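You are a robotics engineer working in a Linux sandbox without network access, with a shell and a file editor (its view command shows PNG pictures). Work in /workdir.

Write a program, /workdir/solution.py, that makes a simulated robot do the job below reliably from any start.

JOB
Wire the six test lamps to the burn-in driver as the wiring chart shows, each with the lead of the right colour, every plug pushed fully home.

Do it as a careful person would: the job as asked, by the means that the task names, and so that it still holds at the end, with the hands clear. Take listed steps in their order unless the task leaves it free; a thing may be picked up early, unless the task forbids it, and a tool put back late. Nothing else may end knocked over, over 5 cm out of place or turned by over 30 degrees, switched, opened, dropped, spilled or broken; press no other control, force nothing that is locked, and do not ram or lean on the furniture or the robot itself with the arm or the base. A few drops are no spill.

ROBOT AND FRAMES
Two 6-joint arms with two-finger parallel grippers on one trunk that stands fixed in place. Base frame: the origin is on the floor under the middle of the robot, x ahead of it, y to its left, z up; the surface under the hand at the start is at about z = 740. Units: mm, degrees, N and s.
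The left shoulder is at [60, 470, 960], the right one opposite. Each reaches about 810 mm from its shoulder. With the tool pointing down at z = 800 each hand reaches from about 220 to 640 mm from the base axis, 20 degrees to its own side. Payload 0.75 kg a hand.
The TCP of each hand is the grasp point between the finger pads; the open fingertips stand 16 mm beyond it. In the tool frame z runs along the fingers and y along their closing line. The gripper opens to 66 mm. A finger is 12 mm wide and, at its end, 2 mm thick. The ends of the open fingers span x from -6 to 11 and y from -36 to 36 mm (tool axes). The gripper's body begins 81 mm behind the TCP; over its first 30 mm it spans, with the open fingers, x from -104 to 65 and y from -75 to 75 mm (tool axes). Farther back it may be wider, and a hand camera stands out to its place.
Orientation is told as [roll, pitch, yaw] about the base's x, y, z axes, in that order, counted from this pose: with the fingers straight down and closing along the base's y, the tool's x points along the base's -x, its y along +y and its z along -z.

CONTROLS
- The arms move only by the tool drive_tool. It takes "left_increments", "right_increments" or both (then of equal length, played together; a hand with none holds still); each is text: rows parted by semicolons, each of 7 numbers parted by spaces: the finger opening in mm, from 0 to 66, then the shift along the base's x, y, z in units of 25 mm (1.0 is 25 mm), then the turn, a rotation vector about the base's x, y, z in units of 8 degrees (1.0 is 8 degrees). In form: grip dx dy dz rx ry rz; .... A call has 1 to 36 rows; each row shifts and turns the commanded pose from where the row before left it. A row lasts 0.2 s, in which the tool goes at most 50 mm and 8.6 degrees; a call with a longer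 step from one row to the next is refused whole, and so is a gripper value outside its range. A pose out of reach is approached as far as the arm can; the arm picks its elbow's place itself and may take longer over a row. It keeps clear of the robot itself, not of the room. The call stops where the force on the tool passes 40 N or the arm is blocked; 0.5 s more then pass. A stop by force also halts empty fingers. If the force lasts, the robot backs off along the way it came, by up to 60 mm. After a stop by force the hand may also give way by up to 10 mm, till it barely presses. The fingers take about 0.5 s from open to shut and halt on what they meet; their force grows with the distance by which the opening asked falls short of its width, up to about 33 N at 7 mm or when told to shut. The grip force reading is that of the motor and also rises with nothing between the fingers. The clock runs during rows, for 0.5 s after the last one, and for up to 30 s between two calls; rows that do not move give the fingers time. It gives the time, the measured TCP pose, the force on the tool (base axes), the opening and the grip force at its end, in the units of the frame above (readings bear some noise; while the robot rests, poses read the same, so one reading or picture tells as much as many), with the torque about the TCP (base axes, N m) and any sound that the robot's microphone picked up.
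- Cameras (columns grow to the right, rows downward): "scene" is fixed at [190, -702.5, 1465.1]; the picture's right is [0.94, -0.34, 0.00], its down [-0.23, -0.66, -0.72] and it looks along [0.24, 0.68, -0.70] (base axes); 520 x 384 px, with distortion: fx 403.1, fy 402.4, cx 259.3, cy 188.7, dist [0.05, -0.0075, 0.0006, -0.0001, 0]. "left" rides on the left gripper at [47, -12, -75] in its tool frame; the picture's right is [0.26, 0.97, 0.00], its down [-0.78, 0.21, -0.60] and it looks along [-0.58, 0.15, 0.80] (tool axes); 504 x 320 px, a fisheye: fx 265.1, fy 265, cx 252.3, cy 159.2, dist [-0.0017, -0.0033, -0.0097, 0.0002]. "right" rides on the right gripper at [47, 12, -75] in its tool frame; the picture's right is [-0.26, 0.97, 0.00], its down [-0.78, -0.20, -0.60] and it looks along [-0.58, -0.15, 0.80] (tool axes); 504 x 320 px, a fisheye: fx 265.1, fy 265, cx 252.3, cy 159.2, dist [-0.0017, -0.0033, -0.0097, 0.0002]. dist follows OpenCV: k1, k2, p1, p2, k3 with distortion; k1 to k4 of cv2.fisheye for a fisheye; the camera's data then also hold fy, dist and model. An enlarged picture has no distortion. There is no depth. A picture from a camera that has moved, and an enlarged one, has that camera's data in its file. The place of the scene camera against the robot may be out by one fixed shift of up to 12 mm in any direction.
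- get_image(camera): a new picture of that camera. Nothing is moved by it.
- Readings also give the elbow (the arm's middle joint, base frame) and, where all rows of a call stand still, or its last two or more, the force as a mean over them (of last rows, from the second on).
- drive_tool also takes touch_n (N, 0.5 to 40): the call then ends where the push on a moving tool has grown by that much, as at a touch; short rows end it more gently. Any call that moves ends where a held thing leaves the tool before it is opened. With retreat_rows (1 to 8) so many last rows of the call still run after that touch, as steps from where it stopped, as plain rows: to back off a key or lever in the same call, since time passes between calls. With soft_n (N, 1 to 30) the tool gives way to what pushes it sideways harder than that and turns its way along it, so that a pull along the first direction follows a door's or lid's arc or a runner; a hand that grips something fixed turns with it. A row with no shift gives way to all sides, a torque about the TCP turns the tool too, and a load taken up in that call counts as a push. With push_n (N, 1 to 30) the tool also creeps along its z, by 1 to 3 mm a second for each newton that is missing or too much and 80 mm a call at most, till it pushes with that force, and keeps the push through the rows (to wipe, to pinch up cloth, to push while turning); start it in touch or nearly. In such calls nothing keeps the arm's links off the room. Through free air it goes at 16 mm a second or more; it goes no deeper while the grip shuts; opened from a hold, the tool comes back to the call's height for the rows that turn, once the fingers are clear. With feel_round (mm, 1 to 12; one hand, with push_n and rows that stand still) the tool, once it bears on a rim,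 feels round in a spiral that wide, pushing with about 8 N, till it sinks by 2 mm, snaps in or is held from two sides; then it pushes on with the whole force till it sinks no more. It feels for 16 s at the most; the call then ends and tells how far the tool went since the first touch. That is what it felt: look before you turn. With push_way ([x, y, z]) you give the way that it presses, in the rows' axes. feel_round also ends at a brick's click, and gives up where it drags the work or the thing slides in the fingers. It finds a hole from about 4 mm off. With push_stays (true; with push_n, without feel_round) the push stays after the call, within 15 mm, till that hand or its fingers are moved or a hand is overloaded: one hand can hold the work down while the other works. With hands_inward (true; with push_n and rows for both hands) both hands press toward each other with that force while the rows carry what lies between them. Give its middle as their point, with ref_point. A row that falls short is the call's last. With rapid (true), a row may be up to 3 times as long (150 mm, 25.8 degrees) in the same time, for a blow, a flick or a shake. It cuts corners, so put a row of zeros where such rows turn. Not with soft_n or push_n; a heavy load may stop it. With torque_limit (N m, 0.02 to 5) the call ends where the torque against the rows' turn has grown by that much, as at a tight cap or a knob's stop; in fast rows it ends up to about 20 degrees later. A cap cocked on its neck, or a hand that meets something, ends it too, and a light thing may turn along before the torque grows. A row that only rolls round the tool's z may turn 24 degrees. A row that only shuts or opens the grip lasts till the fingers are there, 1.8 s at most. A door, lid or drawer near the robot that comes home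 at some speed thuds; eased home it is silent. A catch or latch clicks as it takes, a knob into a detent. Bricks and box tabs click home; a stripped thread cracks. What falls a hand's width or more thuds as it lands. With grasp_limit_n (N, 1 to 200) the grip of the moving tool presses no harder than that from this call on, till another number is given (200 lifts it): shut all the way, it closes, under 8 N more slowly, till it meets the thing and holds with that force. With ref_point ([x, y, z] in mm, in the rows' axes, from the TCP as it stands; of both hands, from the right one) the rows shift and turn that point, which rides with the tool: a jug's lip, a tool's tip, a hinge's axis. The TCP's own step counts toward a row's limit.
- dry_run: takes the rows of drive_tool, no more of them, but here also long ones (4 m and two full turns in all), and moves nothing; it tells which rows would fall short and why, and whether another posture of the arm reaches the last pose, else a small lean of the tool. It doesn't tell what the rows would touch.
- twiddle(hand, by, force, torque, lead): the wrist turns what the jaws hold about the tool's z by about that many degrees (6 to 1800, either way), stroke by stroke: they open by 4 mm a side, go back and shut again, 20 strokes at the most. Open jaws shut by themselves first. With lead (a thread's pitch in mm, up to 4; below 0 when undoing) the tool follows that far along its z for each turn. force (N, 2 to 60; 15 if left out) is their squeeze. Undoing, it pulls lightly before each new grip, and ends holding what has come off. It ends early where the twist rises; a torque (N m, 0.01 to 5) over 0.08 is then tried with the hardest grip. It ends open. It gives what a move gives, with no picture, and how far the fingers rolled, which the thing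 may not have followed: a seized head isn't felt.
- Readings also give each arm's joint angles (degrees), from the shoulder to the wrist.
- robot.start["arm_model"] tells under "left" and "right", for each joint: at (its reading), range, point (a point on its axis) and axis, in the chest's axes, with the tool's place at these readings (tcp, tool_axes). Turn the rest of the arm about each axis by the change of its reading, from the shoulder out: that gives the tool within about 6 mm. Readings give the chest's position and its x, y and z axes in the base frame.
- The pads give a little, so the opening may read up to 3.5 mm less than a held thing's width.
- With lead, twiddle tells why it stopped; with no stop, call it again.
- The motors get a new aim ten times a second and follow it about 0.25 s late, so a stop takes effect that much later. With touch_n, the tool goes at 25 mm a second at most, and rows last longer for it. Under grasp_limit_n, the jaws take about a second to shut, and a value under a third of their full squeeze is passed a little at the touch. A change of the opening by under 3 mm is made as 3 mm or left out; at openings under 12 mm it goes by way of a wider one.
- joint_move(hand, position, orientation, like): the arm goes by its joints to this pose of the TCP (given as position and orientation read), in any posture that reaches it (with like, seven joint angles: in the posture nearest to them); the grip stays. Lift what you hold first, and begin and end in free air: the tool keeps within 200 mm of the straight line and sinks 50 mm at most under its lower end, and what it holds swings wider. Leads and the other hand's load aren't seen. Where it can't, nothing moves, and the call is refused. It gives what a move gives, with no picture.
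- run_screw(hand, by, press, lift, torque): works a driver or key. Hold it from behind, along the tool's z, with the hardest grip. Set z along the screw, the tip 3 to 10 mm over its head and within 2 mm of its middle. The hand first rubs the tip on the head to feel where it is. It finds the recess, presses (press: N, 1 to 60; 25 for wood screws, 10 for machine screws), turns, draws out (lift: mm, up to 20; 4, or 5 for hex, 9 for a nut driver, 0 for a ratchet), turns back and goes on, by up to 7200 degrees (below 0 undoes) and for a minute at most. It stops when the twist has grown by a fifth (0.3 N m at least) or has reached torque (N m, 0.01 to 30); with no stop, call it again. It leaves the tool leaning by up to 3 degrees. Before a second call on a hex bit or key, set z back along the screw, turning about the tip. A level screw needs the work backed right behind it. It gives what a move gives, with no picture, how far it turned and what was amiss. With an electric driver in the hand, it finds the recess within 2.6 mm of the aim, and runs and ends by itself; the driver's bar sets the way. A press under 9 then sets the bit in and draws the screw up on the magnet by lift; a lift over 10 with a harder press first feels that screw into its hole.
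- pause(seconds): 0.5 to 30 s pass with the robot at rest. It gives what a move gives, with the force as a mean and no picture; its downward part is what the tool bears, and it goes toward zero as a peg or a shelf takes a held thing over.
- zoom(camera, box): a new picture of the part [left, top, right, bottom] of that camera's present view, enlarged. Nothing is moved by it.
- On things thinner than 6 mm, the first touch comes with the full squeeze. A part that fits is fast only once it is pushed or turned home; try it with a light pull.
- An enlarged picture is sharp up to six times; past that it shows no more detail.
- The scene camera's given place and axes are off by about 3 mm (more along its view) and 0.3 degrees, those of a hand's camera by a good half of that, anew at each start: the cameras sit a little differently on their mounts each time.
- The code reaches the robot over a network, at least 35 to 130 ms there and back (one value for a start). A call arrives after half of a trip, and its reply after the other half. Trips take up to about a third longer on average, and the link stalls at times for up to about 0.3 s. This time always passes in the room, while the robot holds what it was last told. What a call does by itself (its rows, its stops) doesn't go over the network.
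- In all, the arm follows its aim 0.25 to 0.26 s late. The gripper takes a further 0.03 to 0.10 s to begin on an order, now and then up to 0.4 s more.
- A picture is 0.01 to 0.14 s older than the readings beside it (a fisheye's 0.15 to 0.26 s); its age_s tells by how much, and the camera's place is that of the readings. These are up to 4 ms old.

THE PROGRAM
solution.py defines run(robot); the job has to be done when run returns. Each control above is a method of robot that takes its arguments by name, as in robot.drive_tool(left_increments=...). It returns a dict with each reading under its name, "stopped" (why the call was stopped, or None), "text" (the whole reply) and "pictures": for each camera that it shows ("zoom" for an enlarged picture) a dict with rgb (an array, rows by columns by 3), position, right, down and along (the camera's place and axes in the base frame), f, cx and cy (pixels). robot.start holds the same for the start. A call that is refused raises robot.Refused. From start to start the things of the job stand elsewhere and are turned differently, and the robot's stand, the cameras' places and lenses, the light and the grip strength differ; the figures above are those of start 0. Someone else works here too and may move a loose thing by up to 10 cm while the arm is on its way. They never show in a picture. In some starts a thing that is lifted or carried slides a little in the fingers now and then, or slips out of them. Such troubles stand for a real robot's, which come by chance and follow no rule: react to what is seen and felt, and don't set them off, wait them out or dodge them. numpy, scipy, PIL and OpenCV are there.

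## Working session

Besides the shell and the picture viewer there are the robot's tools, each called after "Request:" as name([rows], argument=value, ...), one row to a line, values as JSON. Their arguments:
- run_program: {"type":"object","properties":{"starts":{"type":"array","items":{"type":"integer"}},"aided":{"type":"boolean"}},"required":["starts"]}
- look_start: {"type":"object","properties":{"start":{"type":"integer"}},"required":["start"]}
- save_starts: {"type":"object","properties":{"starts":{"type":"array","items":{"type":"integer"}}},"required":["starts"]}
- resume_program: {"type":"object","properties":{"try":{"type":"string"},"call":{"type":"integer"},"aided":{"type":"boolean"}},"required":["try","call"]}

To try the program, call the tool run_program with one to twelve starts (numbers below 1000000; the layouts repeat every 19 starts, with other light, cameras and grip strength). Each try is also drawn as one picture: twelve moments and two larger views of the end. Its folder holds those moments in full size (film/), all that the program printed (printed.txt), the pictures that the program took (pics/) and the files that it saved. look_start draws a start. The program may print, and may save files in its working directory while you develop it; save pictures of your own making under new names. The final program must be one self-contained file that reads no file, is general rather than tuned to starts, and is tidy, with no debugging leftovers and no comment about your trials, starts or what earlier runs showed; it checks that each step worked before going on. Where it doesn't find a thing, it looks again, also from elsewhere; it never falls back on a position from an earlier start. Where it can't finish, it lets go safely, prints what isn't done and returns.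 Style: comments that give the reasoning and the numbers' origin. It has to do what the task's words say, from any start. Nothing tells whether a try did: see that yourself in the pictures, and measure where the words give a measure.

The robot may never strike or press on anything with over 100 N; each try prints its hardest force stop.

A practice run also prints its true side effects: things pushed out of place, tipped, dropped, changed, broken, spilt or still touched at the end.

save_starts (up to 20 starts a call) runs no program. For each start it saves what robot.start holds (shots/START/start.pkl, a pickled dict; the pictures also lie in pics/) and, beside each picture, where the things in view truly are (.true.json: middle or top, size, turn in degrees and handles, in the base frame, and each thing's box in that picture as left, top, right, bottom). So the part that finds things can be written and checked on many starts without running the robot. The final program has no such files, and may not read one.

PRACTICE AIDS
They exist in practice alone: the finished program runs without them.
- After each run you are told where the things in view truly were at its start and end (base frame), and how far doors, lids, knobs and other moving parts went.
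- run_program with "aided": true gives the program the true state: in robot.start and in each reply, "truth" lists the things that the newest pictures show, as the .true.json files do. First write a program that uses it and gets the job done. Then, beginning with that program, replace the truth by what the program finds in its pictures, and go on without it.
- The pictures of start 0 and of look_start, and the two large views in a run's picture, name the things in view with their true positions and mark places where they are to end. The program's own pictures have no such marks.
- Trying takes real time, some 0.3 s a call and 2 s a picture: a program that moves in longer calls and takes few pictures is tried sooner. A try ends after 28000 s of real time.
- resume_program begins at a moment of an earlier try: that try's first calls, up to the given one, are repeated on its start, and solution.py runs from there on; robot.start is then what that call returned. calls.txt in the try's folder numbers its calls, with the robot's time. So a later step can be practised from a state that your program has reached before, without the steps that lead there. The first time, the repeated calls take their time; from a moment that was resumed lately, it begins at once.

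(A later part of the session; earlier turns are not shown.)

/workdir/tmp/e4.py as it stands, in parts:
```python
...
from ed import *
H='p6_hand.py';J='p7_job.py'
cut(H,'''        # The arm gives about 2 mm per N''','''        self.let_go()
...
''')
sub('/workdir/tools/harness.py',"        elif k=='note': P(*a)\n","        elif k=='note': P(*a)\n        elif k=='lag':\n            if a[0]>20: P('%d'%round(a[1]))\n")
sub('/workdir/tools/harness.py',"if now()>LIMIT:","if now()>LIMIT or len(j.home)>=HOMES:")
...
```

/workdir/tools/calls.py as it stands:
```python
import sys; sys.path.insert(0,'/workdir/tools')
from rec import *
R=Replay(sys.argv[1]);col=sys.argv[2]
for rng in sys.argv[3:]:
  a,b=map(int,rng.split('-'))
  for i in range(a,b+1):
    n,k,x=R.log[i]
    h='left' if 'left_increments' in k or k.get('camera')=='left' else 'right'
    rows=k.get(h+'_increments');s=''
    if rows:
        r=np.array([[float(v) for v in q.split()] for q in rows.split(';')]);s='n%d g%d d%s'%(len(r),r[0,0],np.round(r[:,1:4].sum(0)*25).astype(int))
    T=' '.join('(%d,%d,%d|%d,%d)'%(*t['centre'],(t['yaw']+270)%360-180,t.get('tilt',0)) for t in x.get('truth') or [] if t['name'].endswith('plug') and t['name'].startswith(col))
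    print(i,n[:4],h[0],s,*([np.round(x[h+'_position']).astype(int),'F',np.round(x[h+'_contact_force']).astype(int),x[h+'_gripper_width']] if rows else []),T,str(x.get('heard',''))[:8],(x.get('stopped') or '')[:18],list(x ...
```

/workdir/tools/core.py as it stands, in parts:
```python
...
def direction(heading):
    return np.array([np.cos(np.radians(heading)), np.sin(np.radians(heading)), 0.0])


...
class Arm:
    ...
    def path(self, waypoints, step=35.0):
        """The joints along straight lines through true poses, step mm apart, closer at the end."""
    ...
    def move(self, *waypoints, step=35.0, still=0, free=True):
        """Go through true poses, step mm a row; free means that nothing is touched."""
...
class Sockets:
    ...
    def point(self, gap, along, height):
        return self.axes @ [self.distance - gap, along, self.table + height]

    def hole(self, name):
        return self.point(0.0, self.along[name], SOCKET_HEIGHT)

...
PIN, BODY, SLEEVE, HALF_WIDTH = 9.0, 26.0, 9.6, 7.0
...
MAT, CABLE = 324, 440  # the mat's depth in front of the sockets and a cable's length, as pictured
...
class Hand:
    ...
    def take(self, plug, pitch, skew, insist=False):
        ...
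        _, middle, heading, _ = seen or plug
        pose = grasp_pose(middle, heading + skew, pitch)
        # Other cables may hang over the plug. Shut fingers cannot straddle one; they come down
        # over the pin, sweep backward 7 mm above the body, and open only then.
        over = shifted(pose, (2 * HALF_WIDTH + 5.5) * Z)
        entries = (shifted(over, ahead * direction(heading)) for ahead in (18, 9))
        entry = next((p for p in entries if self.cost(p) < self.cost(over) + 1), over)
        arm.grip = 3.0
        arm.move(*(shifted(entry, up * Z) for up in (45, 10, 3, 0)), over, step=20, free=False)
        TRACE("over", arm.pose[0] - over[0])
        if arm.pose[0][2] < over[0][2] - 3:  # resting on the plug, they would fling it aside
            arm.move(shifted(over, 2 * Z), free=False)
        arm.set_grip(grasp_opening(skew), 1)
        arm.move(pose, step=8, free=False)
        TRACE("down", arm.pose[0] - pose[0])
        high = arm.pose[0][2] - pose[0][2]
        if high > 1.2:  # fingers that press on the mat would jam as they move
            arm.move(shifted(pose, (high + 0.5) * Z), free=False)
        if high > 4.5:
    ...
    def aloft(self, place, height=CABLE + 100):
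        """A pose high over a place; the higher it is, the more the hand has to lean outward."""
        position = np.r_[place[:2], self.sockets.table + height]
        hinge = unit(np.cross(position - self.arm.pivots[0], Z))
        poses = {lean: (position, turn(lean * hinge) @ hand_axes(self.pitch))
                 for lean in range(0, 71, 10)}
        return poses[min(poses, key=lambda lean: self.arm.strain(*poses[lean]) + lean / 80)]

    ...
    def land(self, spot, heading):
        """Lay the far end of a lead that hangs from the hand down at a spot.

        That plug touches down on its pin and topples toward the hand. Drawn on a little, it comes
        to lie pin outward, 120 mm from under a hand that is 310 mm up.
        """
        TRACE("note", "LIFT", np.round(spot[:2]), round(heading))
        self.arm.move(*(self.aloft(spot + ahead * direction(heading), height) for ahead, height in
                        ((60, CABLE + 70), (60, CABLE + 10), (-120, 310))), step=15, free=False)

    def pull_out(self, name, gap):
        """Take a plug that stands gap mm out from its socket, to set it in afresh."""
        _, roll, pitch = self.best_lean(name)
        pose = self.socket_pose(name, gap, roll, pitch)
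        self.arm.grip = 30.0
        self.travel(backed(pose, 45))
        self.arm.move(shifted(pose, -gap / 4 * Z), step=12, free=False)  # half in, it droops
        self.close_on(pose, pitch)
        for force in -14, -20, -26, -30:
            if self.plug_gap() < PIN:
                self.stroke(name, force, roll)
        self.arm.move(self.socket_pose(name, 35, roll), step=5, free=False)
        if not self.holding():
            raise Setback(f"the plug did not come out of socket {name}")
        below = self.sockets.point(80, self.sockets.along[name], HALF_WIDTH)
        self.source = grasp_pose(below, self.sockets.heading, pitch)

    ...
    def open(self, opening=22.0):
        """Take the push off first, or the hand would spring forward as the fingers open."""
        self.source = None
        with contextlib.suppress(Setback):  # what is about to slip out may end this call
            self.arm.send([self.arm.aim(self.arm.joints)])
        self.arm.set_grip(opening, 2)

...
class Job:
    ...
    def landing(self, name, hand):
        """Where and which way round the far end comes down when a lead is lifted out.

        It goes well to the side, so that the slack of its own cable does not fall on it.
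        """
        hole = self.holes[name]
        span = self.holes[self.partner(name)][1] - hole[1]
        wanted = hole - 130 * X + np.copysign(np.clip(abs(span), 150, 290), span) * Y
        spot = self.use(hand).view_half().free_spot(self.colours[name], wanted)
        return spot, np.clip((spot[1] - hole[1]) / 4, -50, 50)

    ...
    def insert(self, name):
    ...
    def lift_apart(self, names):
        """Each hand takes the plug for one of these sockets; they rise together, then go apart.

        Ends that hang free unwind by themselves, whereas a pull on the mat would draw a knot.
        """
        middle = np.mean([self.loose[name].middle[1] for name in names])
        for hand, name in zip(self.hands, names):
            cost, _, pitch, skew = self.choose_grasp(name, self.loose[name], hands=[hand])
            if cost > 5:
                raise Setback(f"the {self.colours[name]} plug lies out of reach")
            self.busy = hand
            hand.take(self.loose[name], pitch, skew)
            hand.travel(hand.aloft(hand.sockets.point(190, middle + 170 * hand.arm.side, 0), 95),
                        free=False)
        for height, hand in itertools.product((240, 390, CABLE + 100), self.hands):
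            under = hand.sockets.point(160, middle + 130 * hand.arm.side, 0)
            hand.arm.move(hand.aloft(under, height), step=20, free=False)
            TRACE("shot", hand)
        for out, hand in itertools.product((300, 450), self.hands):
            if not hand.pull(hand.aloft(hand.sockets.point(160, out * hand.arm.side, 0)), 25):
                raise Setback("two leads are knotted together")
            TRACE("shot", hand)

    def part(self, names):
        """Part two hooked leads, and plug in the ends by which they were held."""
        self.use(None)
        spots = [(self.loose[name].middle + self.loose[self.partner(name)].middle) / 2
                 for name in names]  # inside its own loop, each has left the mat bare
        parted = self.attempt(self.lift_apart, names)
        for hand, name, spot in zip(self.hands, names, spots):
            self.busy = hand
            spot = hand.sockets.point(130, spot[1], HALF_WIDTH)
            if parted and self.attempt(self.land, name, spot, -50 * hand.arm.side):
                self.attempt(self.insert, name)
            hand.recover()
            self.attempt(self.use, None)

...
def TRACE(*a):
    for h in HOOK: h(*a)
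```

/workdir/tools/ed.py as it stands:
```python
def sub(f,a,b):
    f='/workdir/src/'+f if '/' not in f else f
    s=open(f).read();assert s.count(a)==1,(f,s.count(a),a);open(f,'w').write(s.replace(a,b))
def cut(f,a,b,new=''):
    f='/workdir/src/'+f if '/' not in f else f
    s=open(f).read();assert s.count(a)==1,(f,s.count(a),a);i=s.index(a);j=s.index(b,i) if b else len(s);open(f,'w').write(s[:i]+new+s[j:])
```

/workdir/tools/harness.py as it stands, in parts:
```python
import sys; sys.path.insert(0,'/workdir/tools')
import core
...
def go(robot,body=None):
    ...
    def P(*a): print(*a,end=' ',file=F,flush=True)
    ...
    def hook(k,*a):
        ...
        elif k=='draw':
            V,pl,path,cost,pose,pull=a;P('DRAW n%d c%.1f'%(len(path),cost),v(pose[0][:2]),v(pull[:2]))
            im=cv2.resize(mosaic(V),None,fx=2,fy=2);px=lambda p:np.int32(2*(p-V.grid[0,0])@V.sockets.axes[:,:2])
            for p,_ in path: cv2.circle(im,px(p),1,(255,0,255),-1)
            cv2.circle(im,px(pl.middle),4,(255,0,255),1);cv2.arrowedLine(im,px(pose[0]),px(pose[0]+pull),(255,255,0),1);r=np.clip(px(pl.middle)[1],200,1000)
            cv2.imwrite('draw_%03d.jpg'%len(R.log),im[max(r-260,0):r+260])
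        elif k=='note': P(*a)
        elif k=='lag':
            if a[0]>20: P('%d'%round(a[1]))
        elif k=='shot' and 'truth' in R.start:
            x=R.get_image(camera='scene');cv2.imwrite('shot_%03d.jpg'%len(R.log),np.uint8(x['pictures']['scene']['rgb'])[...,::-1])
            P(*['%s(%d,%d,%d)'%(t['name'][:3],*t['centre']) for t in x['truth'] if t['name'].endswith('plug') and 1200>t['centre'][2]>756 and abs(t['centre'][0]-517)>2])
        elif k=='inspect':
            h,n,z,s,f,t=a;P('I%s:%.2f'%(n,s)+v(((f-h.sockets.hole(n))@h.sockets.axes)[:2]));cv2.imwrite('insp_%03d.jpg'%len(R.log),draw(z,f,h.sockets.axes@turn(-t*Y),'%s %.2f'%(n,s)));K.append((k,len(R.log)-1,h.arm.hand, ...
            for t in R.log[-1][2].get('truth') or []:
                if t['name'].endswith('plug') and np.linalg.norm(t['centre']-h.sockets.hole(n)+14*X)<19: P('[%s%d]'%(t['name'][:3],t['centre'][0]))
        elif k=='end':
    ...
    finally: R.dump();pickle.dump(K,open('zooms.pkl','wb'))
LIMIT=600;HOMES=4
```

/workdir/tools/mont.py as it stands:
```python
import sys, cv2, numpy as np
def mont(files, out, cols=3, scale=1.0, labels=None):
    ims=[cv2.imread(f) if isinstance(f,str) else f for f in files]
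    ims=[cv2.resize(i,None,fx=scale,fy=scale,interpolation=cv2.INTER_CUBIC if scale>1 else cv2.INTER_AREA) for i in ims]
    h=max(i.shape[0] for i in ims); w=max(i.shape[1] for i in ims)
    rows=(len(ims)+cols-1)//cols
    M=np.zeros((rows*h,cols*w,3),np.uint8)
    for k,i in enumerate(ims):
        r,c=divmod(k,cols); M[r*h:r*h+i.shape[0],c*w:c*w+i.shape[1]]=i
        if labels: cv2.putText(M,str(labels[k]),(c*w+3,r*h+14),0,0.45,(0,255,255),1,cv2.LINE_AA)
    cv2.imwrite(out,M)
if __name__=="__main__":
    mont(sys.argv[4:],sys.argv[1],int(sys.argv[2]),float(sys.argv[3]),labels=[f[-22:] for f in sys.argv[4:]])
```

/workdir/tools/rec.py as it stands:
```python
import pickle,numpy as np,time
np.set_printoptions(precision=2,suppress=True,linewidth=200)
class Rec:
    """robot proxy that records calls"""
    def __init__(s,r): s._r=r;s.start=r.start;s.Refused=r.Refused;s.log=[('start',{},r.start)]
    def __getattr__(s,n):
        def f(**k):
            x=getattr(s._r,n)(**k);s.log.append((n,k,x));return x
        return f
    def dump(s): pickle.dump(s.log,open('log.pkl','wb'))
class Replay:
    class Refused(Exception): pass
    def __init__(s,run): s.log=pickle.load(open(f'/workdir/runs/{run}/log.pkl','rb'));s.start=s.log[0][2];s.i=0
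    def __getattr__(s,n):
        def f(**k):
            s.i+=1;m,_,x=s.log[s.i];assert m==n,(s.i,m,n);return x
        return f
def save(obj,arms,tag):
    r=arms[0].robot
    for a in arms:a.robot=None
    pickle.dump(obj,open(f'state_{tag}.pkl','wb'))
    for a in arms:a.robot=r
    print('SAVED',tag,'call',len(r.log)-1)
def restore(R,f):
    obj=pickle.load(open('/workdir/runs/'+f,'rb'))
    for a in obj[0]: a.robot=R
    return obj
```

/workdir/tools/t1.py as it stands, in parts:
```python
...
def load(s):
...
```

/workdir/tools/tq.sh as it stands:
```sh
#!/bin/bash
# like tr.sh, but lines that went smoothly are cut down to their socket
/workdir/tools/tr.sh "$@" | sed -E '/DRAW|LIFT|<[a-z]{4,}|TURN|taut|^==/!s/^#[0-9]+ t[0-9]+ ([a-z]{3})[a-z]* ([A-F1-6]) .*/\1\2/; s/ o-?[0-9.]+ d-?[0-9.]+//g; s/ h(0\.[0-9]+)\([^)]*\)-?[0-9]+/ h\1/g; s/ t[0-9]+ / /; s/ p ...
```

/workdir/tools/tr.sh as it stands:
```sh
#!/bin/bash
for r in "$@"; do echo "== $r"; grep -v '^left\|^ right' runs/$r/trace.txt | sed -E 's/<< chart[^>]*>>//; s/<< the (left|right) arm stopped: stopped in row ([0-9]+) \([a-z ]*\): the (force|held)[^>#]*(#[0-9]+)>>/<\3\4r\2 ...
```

```bash
cd /workdir && for s in 112 131 98 100; do echo == $s; grep '^#' runs/031_start$s/trace.txt | head -1 | sed -E 's/ b\([^)]*\)//g; s/ F0:[-0-9.]*//g' | cut -c1-900;  tools/tq.sh 031_start$s | tail -n +3 | cut -c1-200; done; python3 tools/calls.py 031_start131 blu 128-142 | cut -c1-150; python3 tools/mont.py tmp/m.png 5 0.7 $(ls runs/031_start112/shot_*.jpg | tail -7 | sed '2d;4d') $(ls runs/031_start131/shot_*.jpg | tail -5)
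```

```text
== 112
#88 t108 o-0.4 d(-0.1,0.1,-0.3) o1.5 d(0.2,1.0,1.2) blu(375,65,969) gre(344,-230,821) blu(375,65,969) gre(372,-191,965) blu(377,63,1119) blu(311,-61,763) gre(329,-34,762) gre(372,-191,965) blu(378,63,1120) blu(333,-89,801) gre(323,-45,774) gre(372,-189,1116) blu(330,-55,887) gre(331,-5,886) gre(372,-189,1116) blu(348,-79,931) gre(333,-34,906) 3 2 2 3 2 3 5 5 5 5 blu(358,2,1064) gre(341,119,1064) 3 4 4 3 4 blu(361,58,999) gre(329,131,1182) 4 3 3 2 3 1 1 blu(289,510,841) gre(305,-547,927) 3 1 2 2 2 1 0 blu(279,509,844) gre(322,-488,829) LIFT [401.  -8.] -50 h0.81(2.1,0.7,1.4)6 F7:4.9 F17:-0.2 F20:-0.8! F26:-1.1 IA:0.70(0.1,0.5) [blu517] LIFT [ 394. -116.] 50 h0.74(0.3,0.5,0.0)0 F7:4.4 F17:-1.8! F20:-0.9 IF:0.82(0.6,0.2) [gre517] red (403,74,-12) (414,133,-10) <blu yel (444,213,0) (444,274,0) <blu blu (403,-71,-84) gre (385,-57,72) whi (435,-357,-8) (427,-418,-8) <gre bla (476,-208,0) (475,
#217 green 5 r (386,-56,72) c0.2 cl304 cr0.0 DRAW n66 c0.6 (375,-92) (-30,-52) p0.5 3.5 7 
#239 blue 3 l (403,-70,-84) c2.2 cl0 cr0.0 h0.28 <plug does not lie in the fin#252> I3:9.9 
blu3 #291 green 5 r (358,-104,66) c0.4 cl29 cr0.0 DRAW n66 c0.4 (342,-138) (-42,15) p0.8 3.2 7 
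gre5 #342 <robot refused a call: dev ti#343> << Not done: no plug is home in 1, 2, 4, 6, B, C, D, E. #344>> << t 486.8 real 871 heard [] snaps 4 #344>> 

== 131
#88 t109 o1.1 d(0.1,-1.8,1.9) o0.0 d(-0.1,0.3,0.7) blu(377,67,962) gre(342,-231,822) blu(377,67,962) gre(372,-191,966) blu(381,59,1113) blu(323,-62,763) gre(349,-23,762) gre(372,-191,966) blu(381,59,1113) blu(332,-89,798) gre(324,-42,769) gre(374,-188,1119) blu(325,-59,885) gre(339,1,884) gre(374,-188,1119) blu(346,-84,927) gre(336,-36,903) 2 2 3 3 2 2 2 2 3 3 blu(359,11,1046) gre(339,127,1059) 6 4 3 3 2 blu(360,66,994) gre(323,129,1187) << the left arm stopped: stopped in row 2 (left hand): the held thing left the tool; the commanded pose is now the measured one #135>> red (401,73,-10) (414,133,-10) <blu yel (444,215,0) (445,273,-2) blu (247,71,154) (226,170,-176) gre (275,-232,-108) (396,-146,8) whi (435,-357,-6) (427,-418,-8) bla (477,-207,0) (474,-149,2) <gre 
blu3 bluA whi4 whiE #294 <robot refused a call: dev ti#295> << Not done: no plug is home in 1, 2, 5, 6, B, C, D, F. #296>> << t 432.7 real 691 heard ['thud, thud', 'thud'] snaps 4 #296>> 

== 98
#94 t117 o-1.5 d(0.3,-0.8,1.1) o-0.1 d(0.2,0.0,1.0) blu(371,106,966) gre(344,-194,821) blu(371,106,966) gre(374,-157,966) blu(374,101,1115) gre(422,-33,757) gre(374,-157,966) blu(374,101,1115) gre(410,-36,759) gre(377,-152,1117) blu(304,32,836) gre(254,-66,757) gre(377,-152,1117) blu(311,56,833) gre(317,-110,836) 4 5 4 2 3 2 2 3 blu(316,268,832) gre(294,-94,840) 3 3 4 3 3 4 blu(321,284,831) gre(317,-261,834) 1 1 2 1 2 1 1 blu(315,445,838) gre(320,-266,833) 5 2 2 3 3 2 2 blu(314,441,838) gre(325,-440,833) LIFT [400.  28.] -50 h0.83(-0.7,0.6,-0.0)0 F7:4.4 F17:-1.2! F20:-0.8 IA:0.88(0.3,0.4) [blu517] LIFT [386. -63.] 50 h0.71(0.5,0.9,-0.0)0 F7:7.5 F17:-0.8! F20:-1.9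 IF:0.82(0.2,-0.4) [gre517] red (481,121,0) (481,181,0) <blu yel (406,301,-20) (385,245,-20) blu (372,-9,-78) gre (396,-66,74) whi (448,-338,-2) (458,-399,-10) <gre bla (408,-281,-44) (440,-190,20) <gre 
gre5 #248 blue 3 l (372,-8,-78) c1.5 cl0 cr0.0 h0.65 taut [-1.1  1.7] F7:9.1 h0.67 F7:6.0 F17:0.7! F20:-0.5 I3:2.0 
#287 <robot refused a call: dev ti#288> << Not done: no plug is home in 1, 2, 4, 6, B, C, D, E. #289>> << t 398.6 real 673 heard [] snaps 4 #289>> 

== 100
#88 t112 o0.3 d(0.9,-1.2,0.9) o0.4 d(0.1,0.9,0.5) blu(373,61,967) gre(345,-237,822) blu(373,61,967) gre(375,-196,967) blu(377,57,1119) gre(376,-196,967) blu(377,57,1119) gre(379,-193,1117) blu(317,-17,838) gre(281,-113,758) gre(379,-193,1117) blu(325,-20,838) gre(327,-136,836) 3 2 2 2 3 2 2 3 3 2 blu(324,286,830) gre(336,-181,833) 3 3 2 2 2 blu(325,283,830) gre(327,-233,837) 2 2 2 1 3 1 1 blu(319,436,832) gre(329,-245,835) 2 2 2 2 1 2 1 blu(319,444,832) gre(335,-437,833) LIFT [402.   7.] -50 h0.65(-0.4,-0.1,2.5)11 << the plug has slid too far in the fingers #153>> IA:0.11(-13.2,3.1) LIFT [ 395. -121.] 50 h0.59(-0.7,0.0,0.0)0 F7:7.4 F17:0.5! F20:-1.0 IF:0.80(-0.2,0.1) [gre517] red (385,85,-20) (402,131,-22) <yel yel (439,259,10) (448,201,8) <red blu (380,-38,-38) (418,19,-26) gre (397,-89,68) whi (436,-349,-12) (422,-408,-12) <gre bla (442,-209,2) (444,-270,2) <gre 
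gre5 bluA blu3 #293 <robot refused a call: dev ti#294> << Not done: no plug is home in 1, 2, 4, 6, B, C, D, E. #295>> << t 424.5 real 720 heard [] snaps 4 #295>> 

128 driv r n2 g0 d[  1 -20  -5] [ 364 -204 1280] F [ 7 12 12] 12.4 (384,293,1264|-3,116) (376,23,1041|-29,2)   
129 driv r n2 g0 d[  0 -22   0] [ 365 -228 1282] F [ 8 10 11] 12.4 (384,293,1264|-3,116) (385,36,1029|-21,3)   
130 driv r n2 g0 d[  0 -22   0] [ 364 -250 1282] F [ 8 11 11] 12.4 (384,293,1264|-3,117) (388,45,1027|-16,3)   
131 driv r n2 g0 d[ -1 -22   7] [ 364 -273 1282] F [ 1  4 -9] 12.4 (384,293,1264|-3,117) (385,47,1025|-13,2)   
132 driv r n2 g0 d[  0 -22   0] [ 363 -296 1285] F [ 2  3 -8] 12.4 (384,293,1264|-3,117) (369,61,998|-5,3)   
133 get_ r  (384,293,1264|-3,117) (360,66,994|-4,3)   ['scene']
134 driv l n2 g0 d[ 1 18 -6] [ 371  318 1281] F [ 4 -3 10] 0.0 (227,170,748|7,90) (247,71,747|-26,90) thud, th stopped in row 2 ( 
135 driv r n18 g0 d[  41  173 -524] [ 399 -133  760] F [ -8 -10   6] 12.4 (227,170,748|7,90) (248,72,747|-26,90) thud  
136 driv r n1 g0 d[-1 -2 -1] [ 399 -133  759] F [ -9 -12   4] 12.4 (227,170,748|7,90) (248,72,747|-26,90)   
137 driv r n2 g22 d[0 0 0] [ 399 -133  759] F [-6 -7  4] 22.4 (227,170,748|7,90) (248,72,747|-26,90)   
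138 driv r n4 g22 d[-12   3  58] [ 387 -130  801] F [ 9 11 -8] 22.4 (227,170,748|7,90) (248,72,747|-26,90)   
139 driv l n11 g0 d[ -20   70 -327] [348 391 959] F [ 1 -1  6] 0.0 (227,170,748|7,90) (248,72,747|-26,90)   
140 driv r n1 g22 d[-1 -1 -1] [ 386 -130  801] F [12 13 -7] 22.4 (227,170,748|7,90) (248,72,747|-26,90)   
141 driv r n2 g22 d[0 0 0] [ 385 -131  801] F [ 8 10 -7] 22.4 (227,170,748|7,90) (248,72,747|-26,90)   
142 driv r n4 g22 d[-10   7  48] [ 373 -127  845] F [-2 -2 -8] 22.4 (227,170,748|7,90) (248,72,747|-26,90)   
```

View /workdir/tmp/m.png

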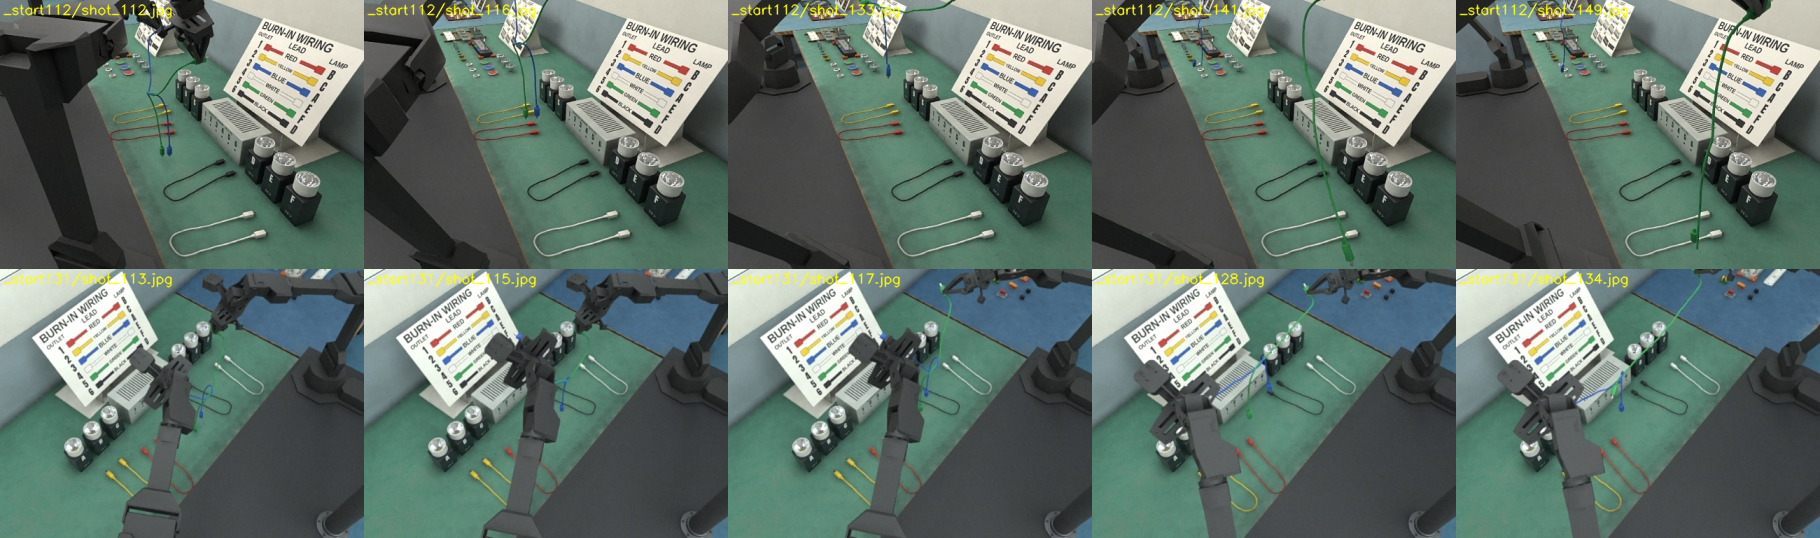

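```bash
cd /workdir && cat > tmp/e5.py <<'E'
import sys; sys.path.insert(0,'/workdir/tools')
from ed import *
H='p6_hand.py';J='p7_job.py'
cut(H,'''        That plug touches down on its pin''','    def pull_out','''        The stiff cable leaves the held plug backward, so the other hangs 45 mm behind the hand,
        its pin 27 mm lower than the cable is long. Brushing the mat stills its swing; then it
        topples after the hand and lies with its pin along the heading.
        """
        TRACE("note", "LIFT", np.round(spot[:2]), round(heading))
        arm, over = self.arm, spot + 45 * X + (PIN + BODY / 2) * direction(heading)
        arm.move(self.aloft(over, CABLE + 80), self.aloft(over, CABLE + 38), step=15, free=False)
        arm.move(self.aloft(over, CABLE + 16), step=2, free=False)
        arm.move(self.aloft(over - 180 * direction(heading), 320), step=15, free=False)

''')
sub(J,"point(160, middle + 130","point(120, middle + 130")
sub(J,"point(160, out","point(120, out")
sub(J,"-50 * hand.arm.side","-30 * hand.arm.side")
sub(J,"np.clip((spot[1] - hole[1]) / 4, -50, 50)","np.clip((spot[1] - hole[1]) / 6, -30, 30)")
sub('/workdir/tools/harness.py',"LIMIT=600;HOMES=4","LIMIT=1900;HOMES=99")
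sub('/workdir/tools/harness.py',"if a[0]>20: P(","if a[0]>20 and a[1]>5.5: P('lag'+")
sub(J,'''step=20, free=False)
            TRACE("shot", hand)
''','''step=20, free=False)
''')
E
python3 tmp/e5.py && python3 tools/build.py && python3 tools/undef.py tools/core.py; python3 - <<'E'
import pickle
L=pickle.load(open('/workdir/runs/031_start131/log.pkl','rb'))
print(L[134][2]['text'][:900])
E
```

```text
unused globals {'CORNERS', 'run'}
long [1004, 1111, 1123, 1137, 1660]
time_s: 170.7
left_position: [371.4, 318.2, 1280.9]
left_orientation: [-17.9, -45.5, 9.4]
left_contact_force: [3.8, -3.1, 10.5]
left_moment: [0.13, 0.36, 0.07]
left_gripper_width: 0.0
left_grip_force: 26.0
left_joint angles: [34.0, -21.6, 0.0, 80.9, -14.6, 74.8, 33.7]
left_elbow: [14.1, 501.0, 1261.1]
right_position: [363.1, -297.4, 1284.0]
right_orientation: [23.7, -51.2, -7.7]
right_contact_force: [1.2, 2.4, 6.1]
right_moment: [-0.27, 0.27, -0.1]
right_gripper_width: 12.4
right_grip_force: 32.8
right_joint angles: [36.7, -25.6, 0.0, 87.3, -13.6, 64.9, 32.5]
right_elbow: [-1.0, -515.0, 1256.1]
left joints allow a turn about the tool's z of: [200.0, -140.0]
chest position: [0.0, 0.2, 960.1]
chest axes: [[1.0, 0.0, 0.0], [0.0, 1.0, 0.0], [0.0, 0.0, 1.0]]
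heard: thud, thud
stopped in row 2 (left hand): the held thing left the tool; the commanded pose is now the measured one
```

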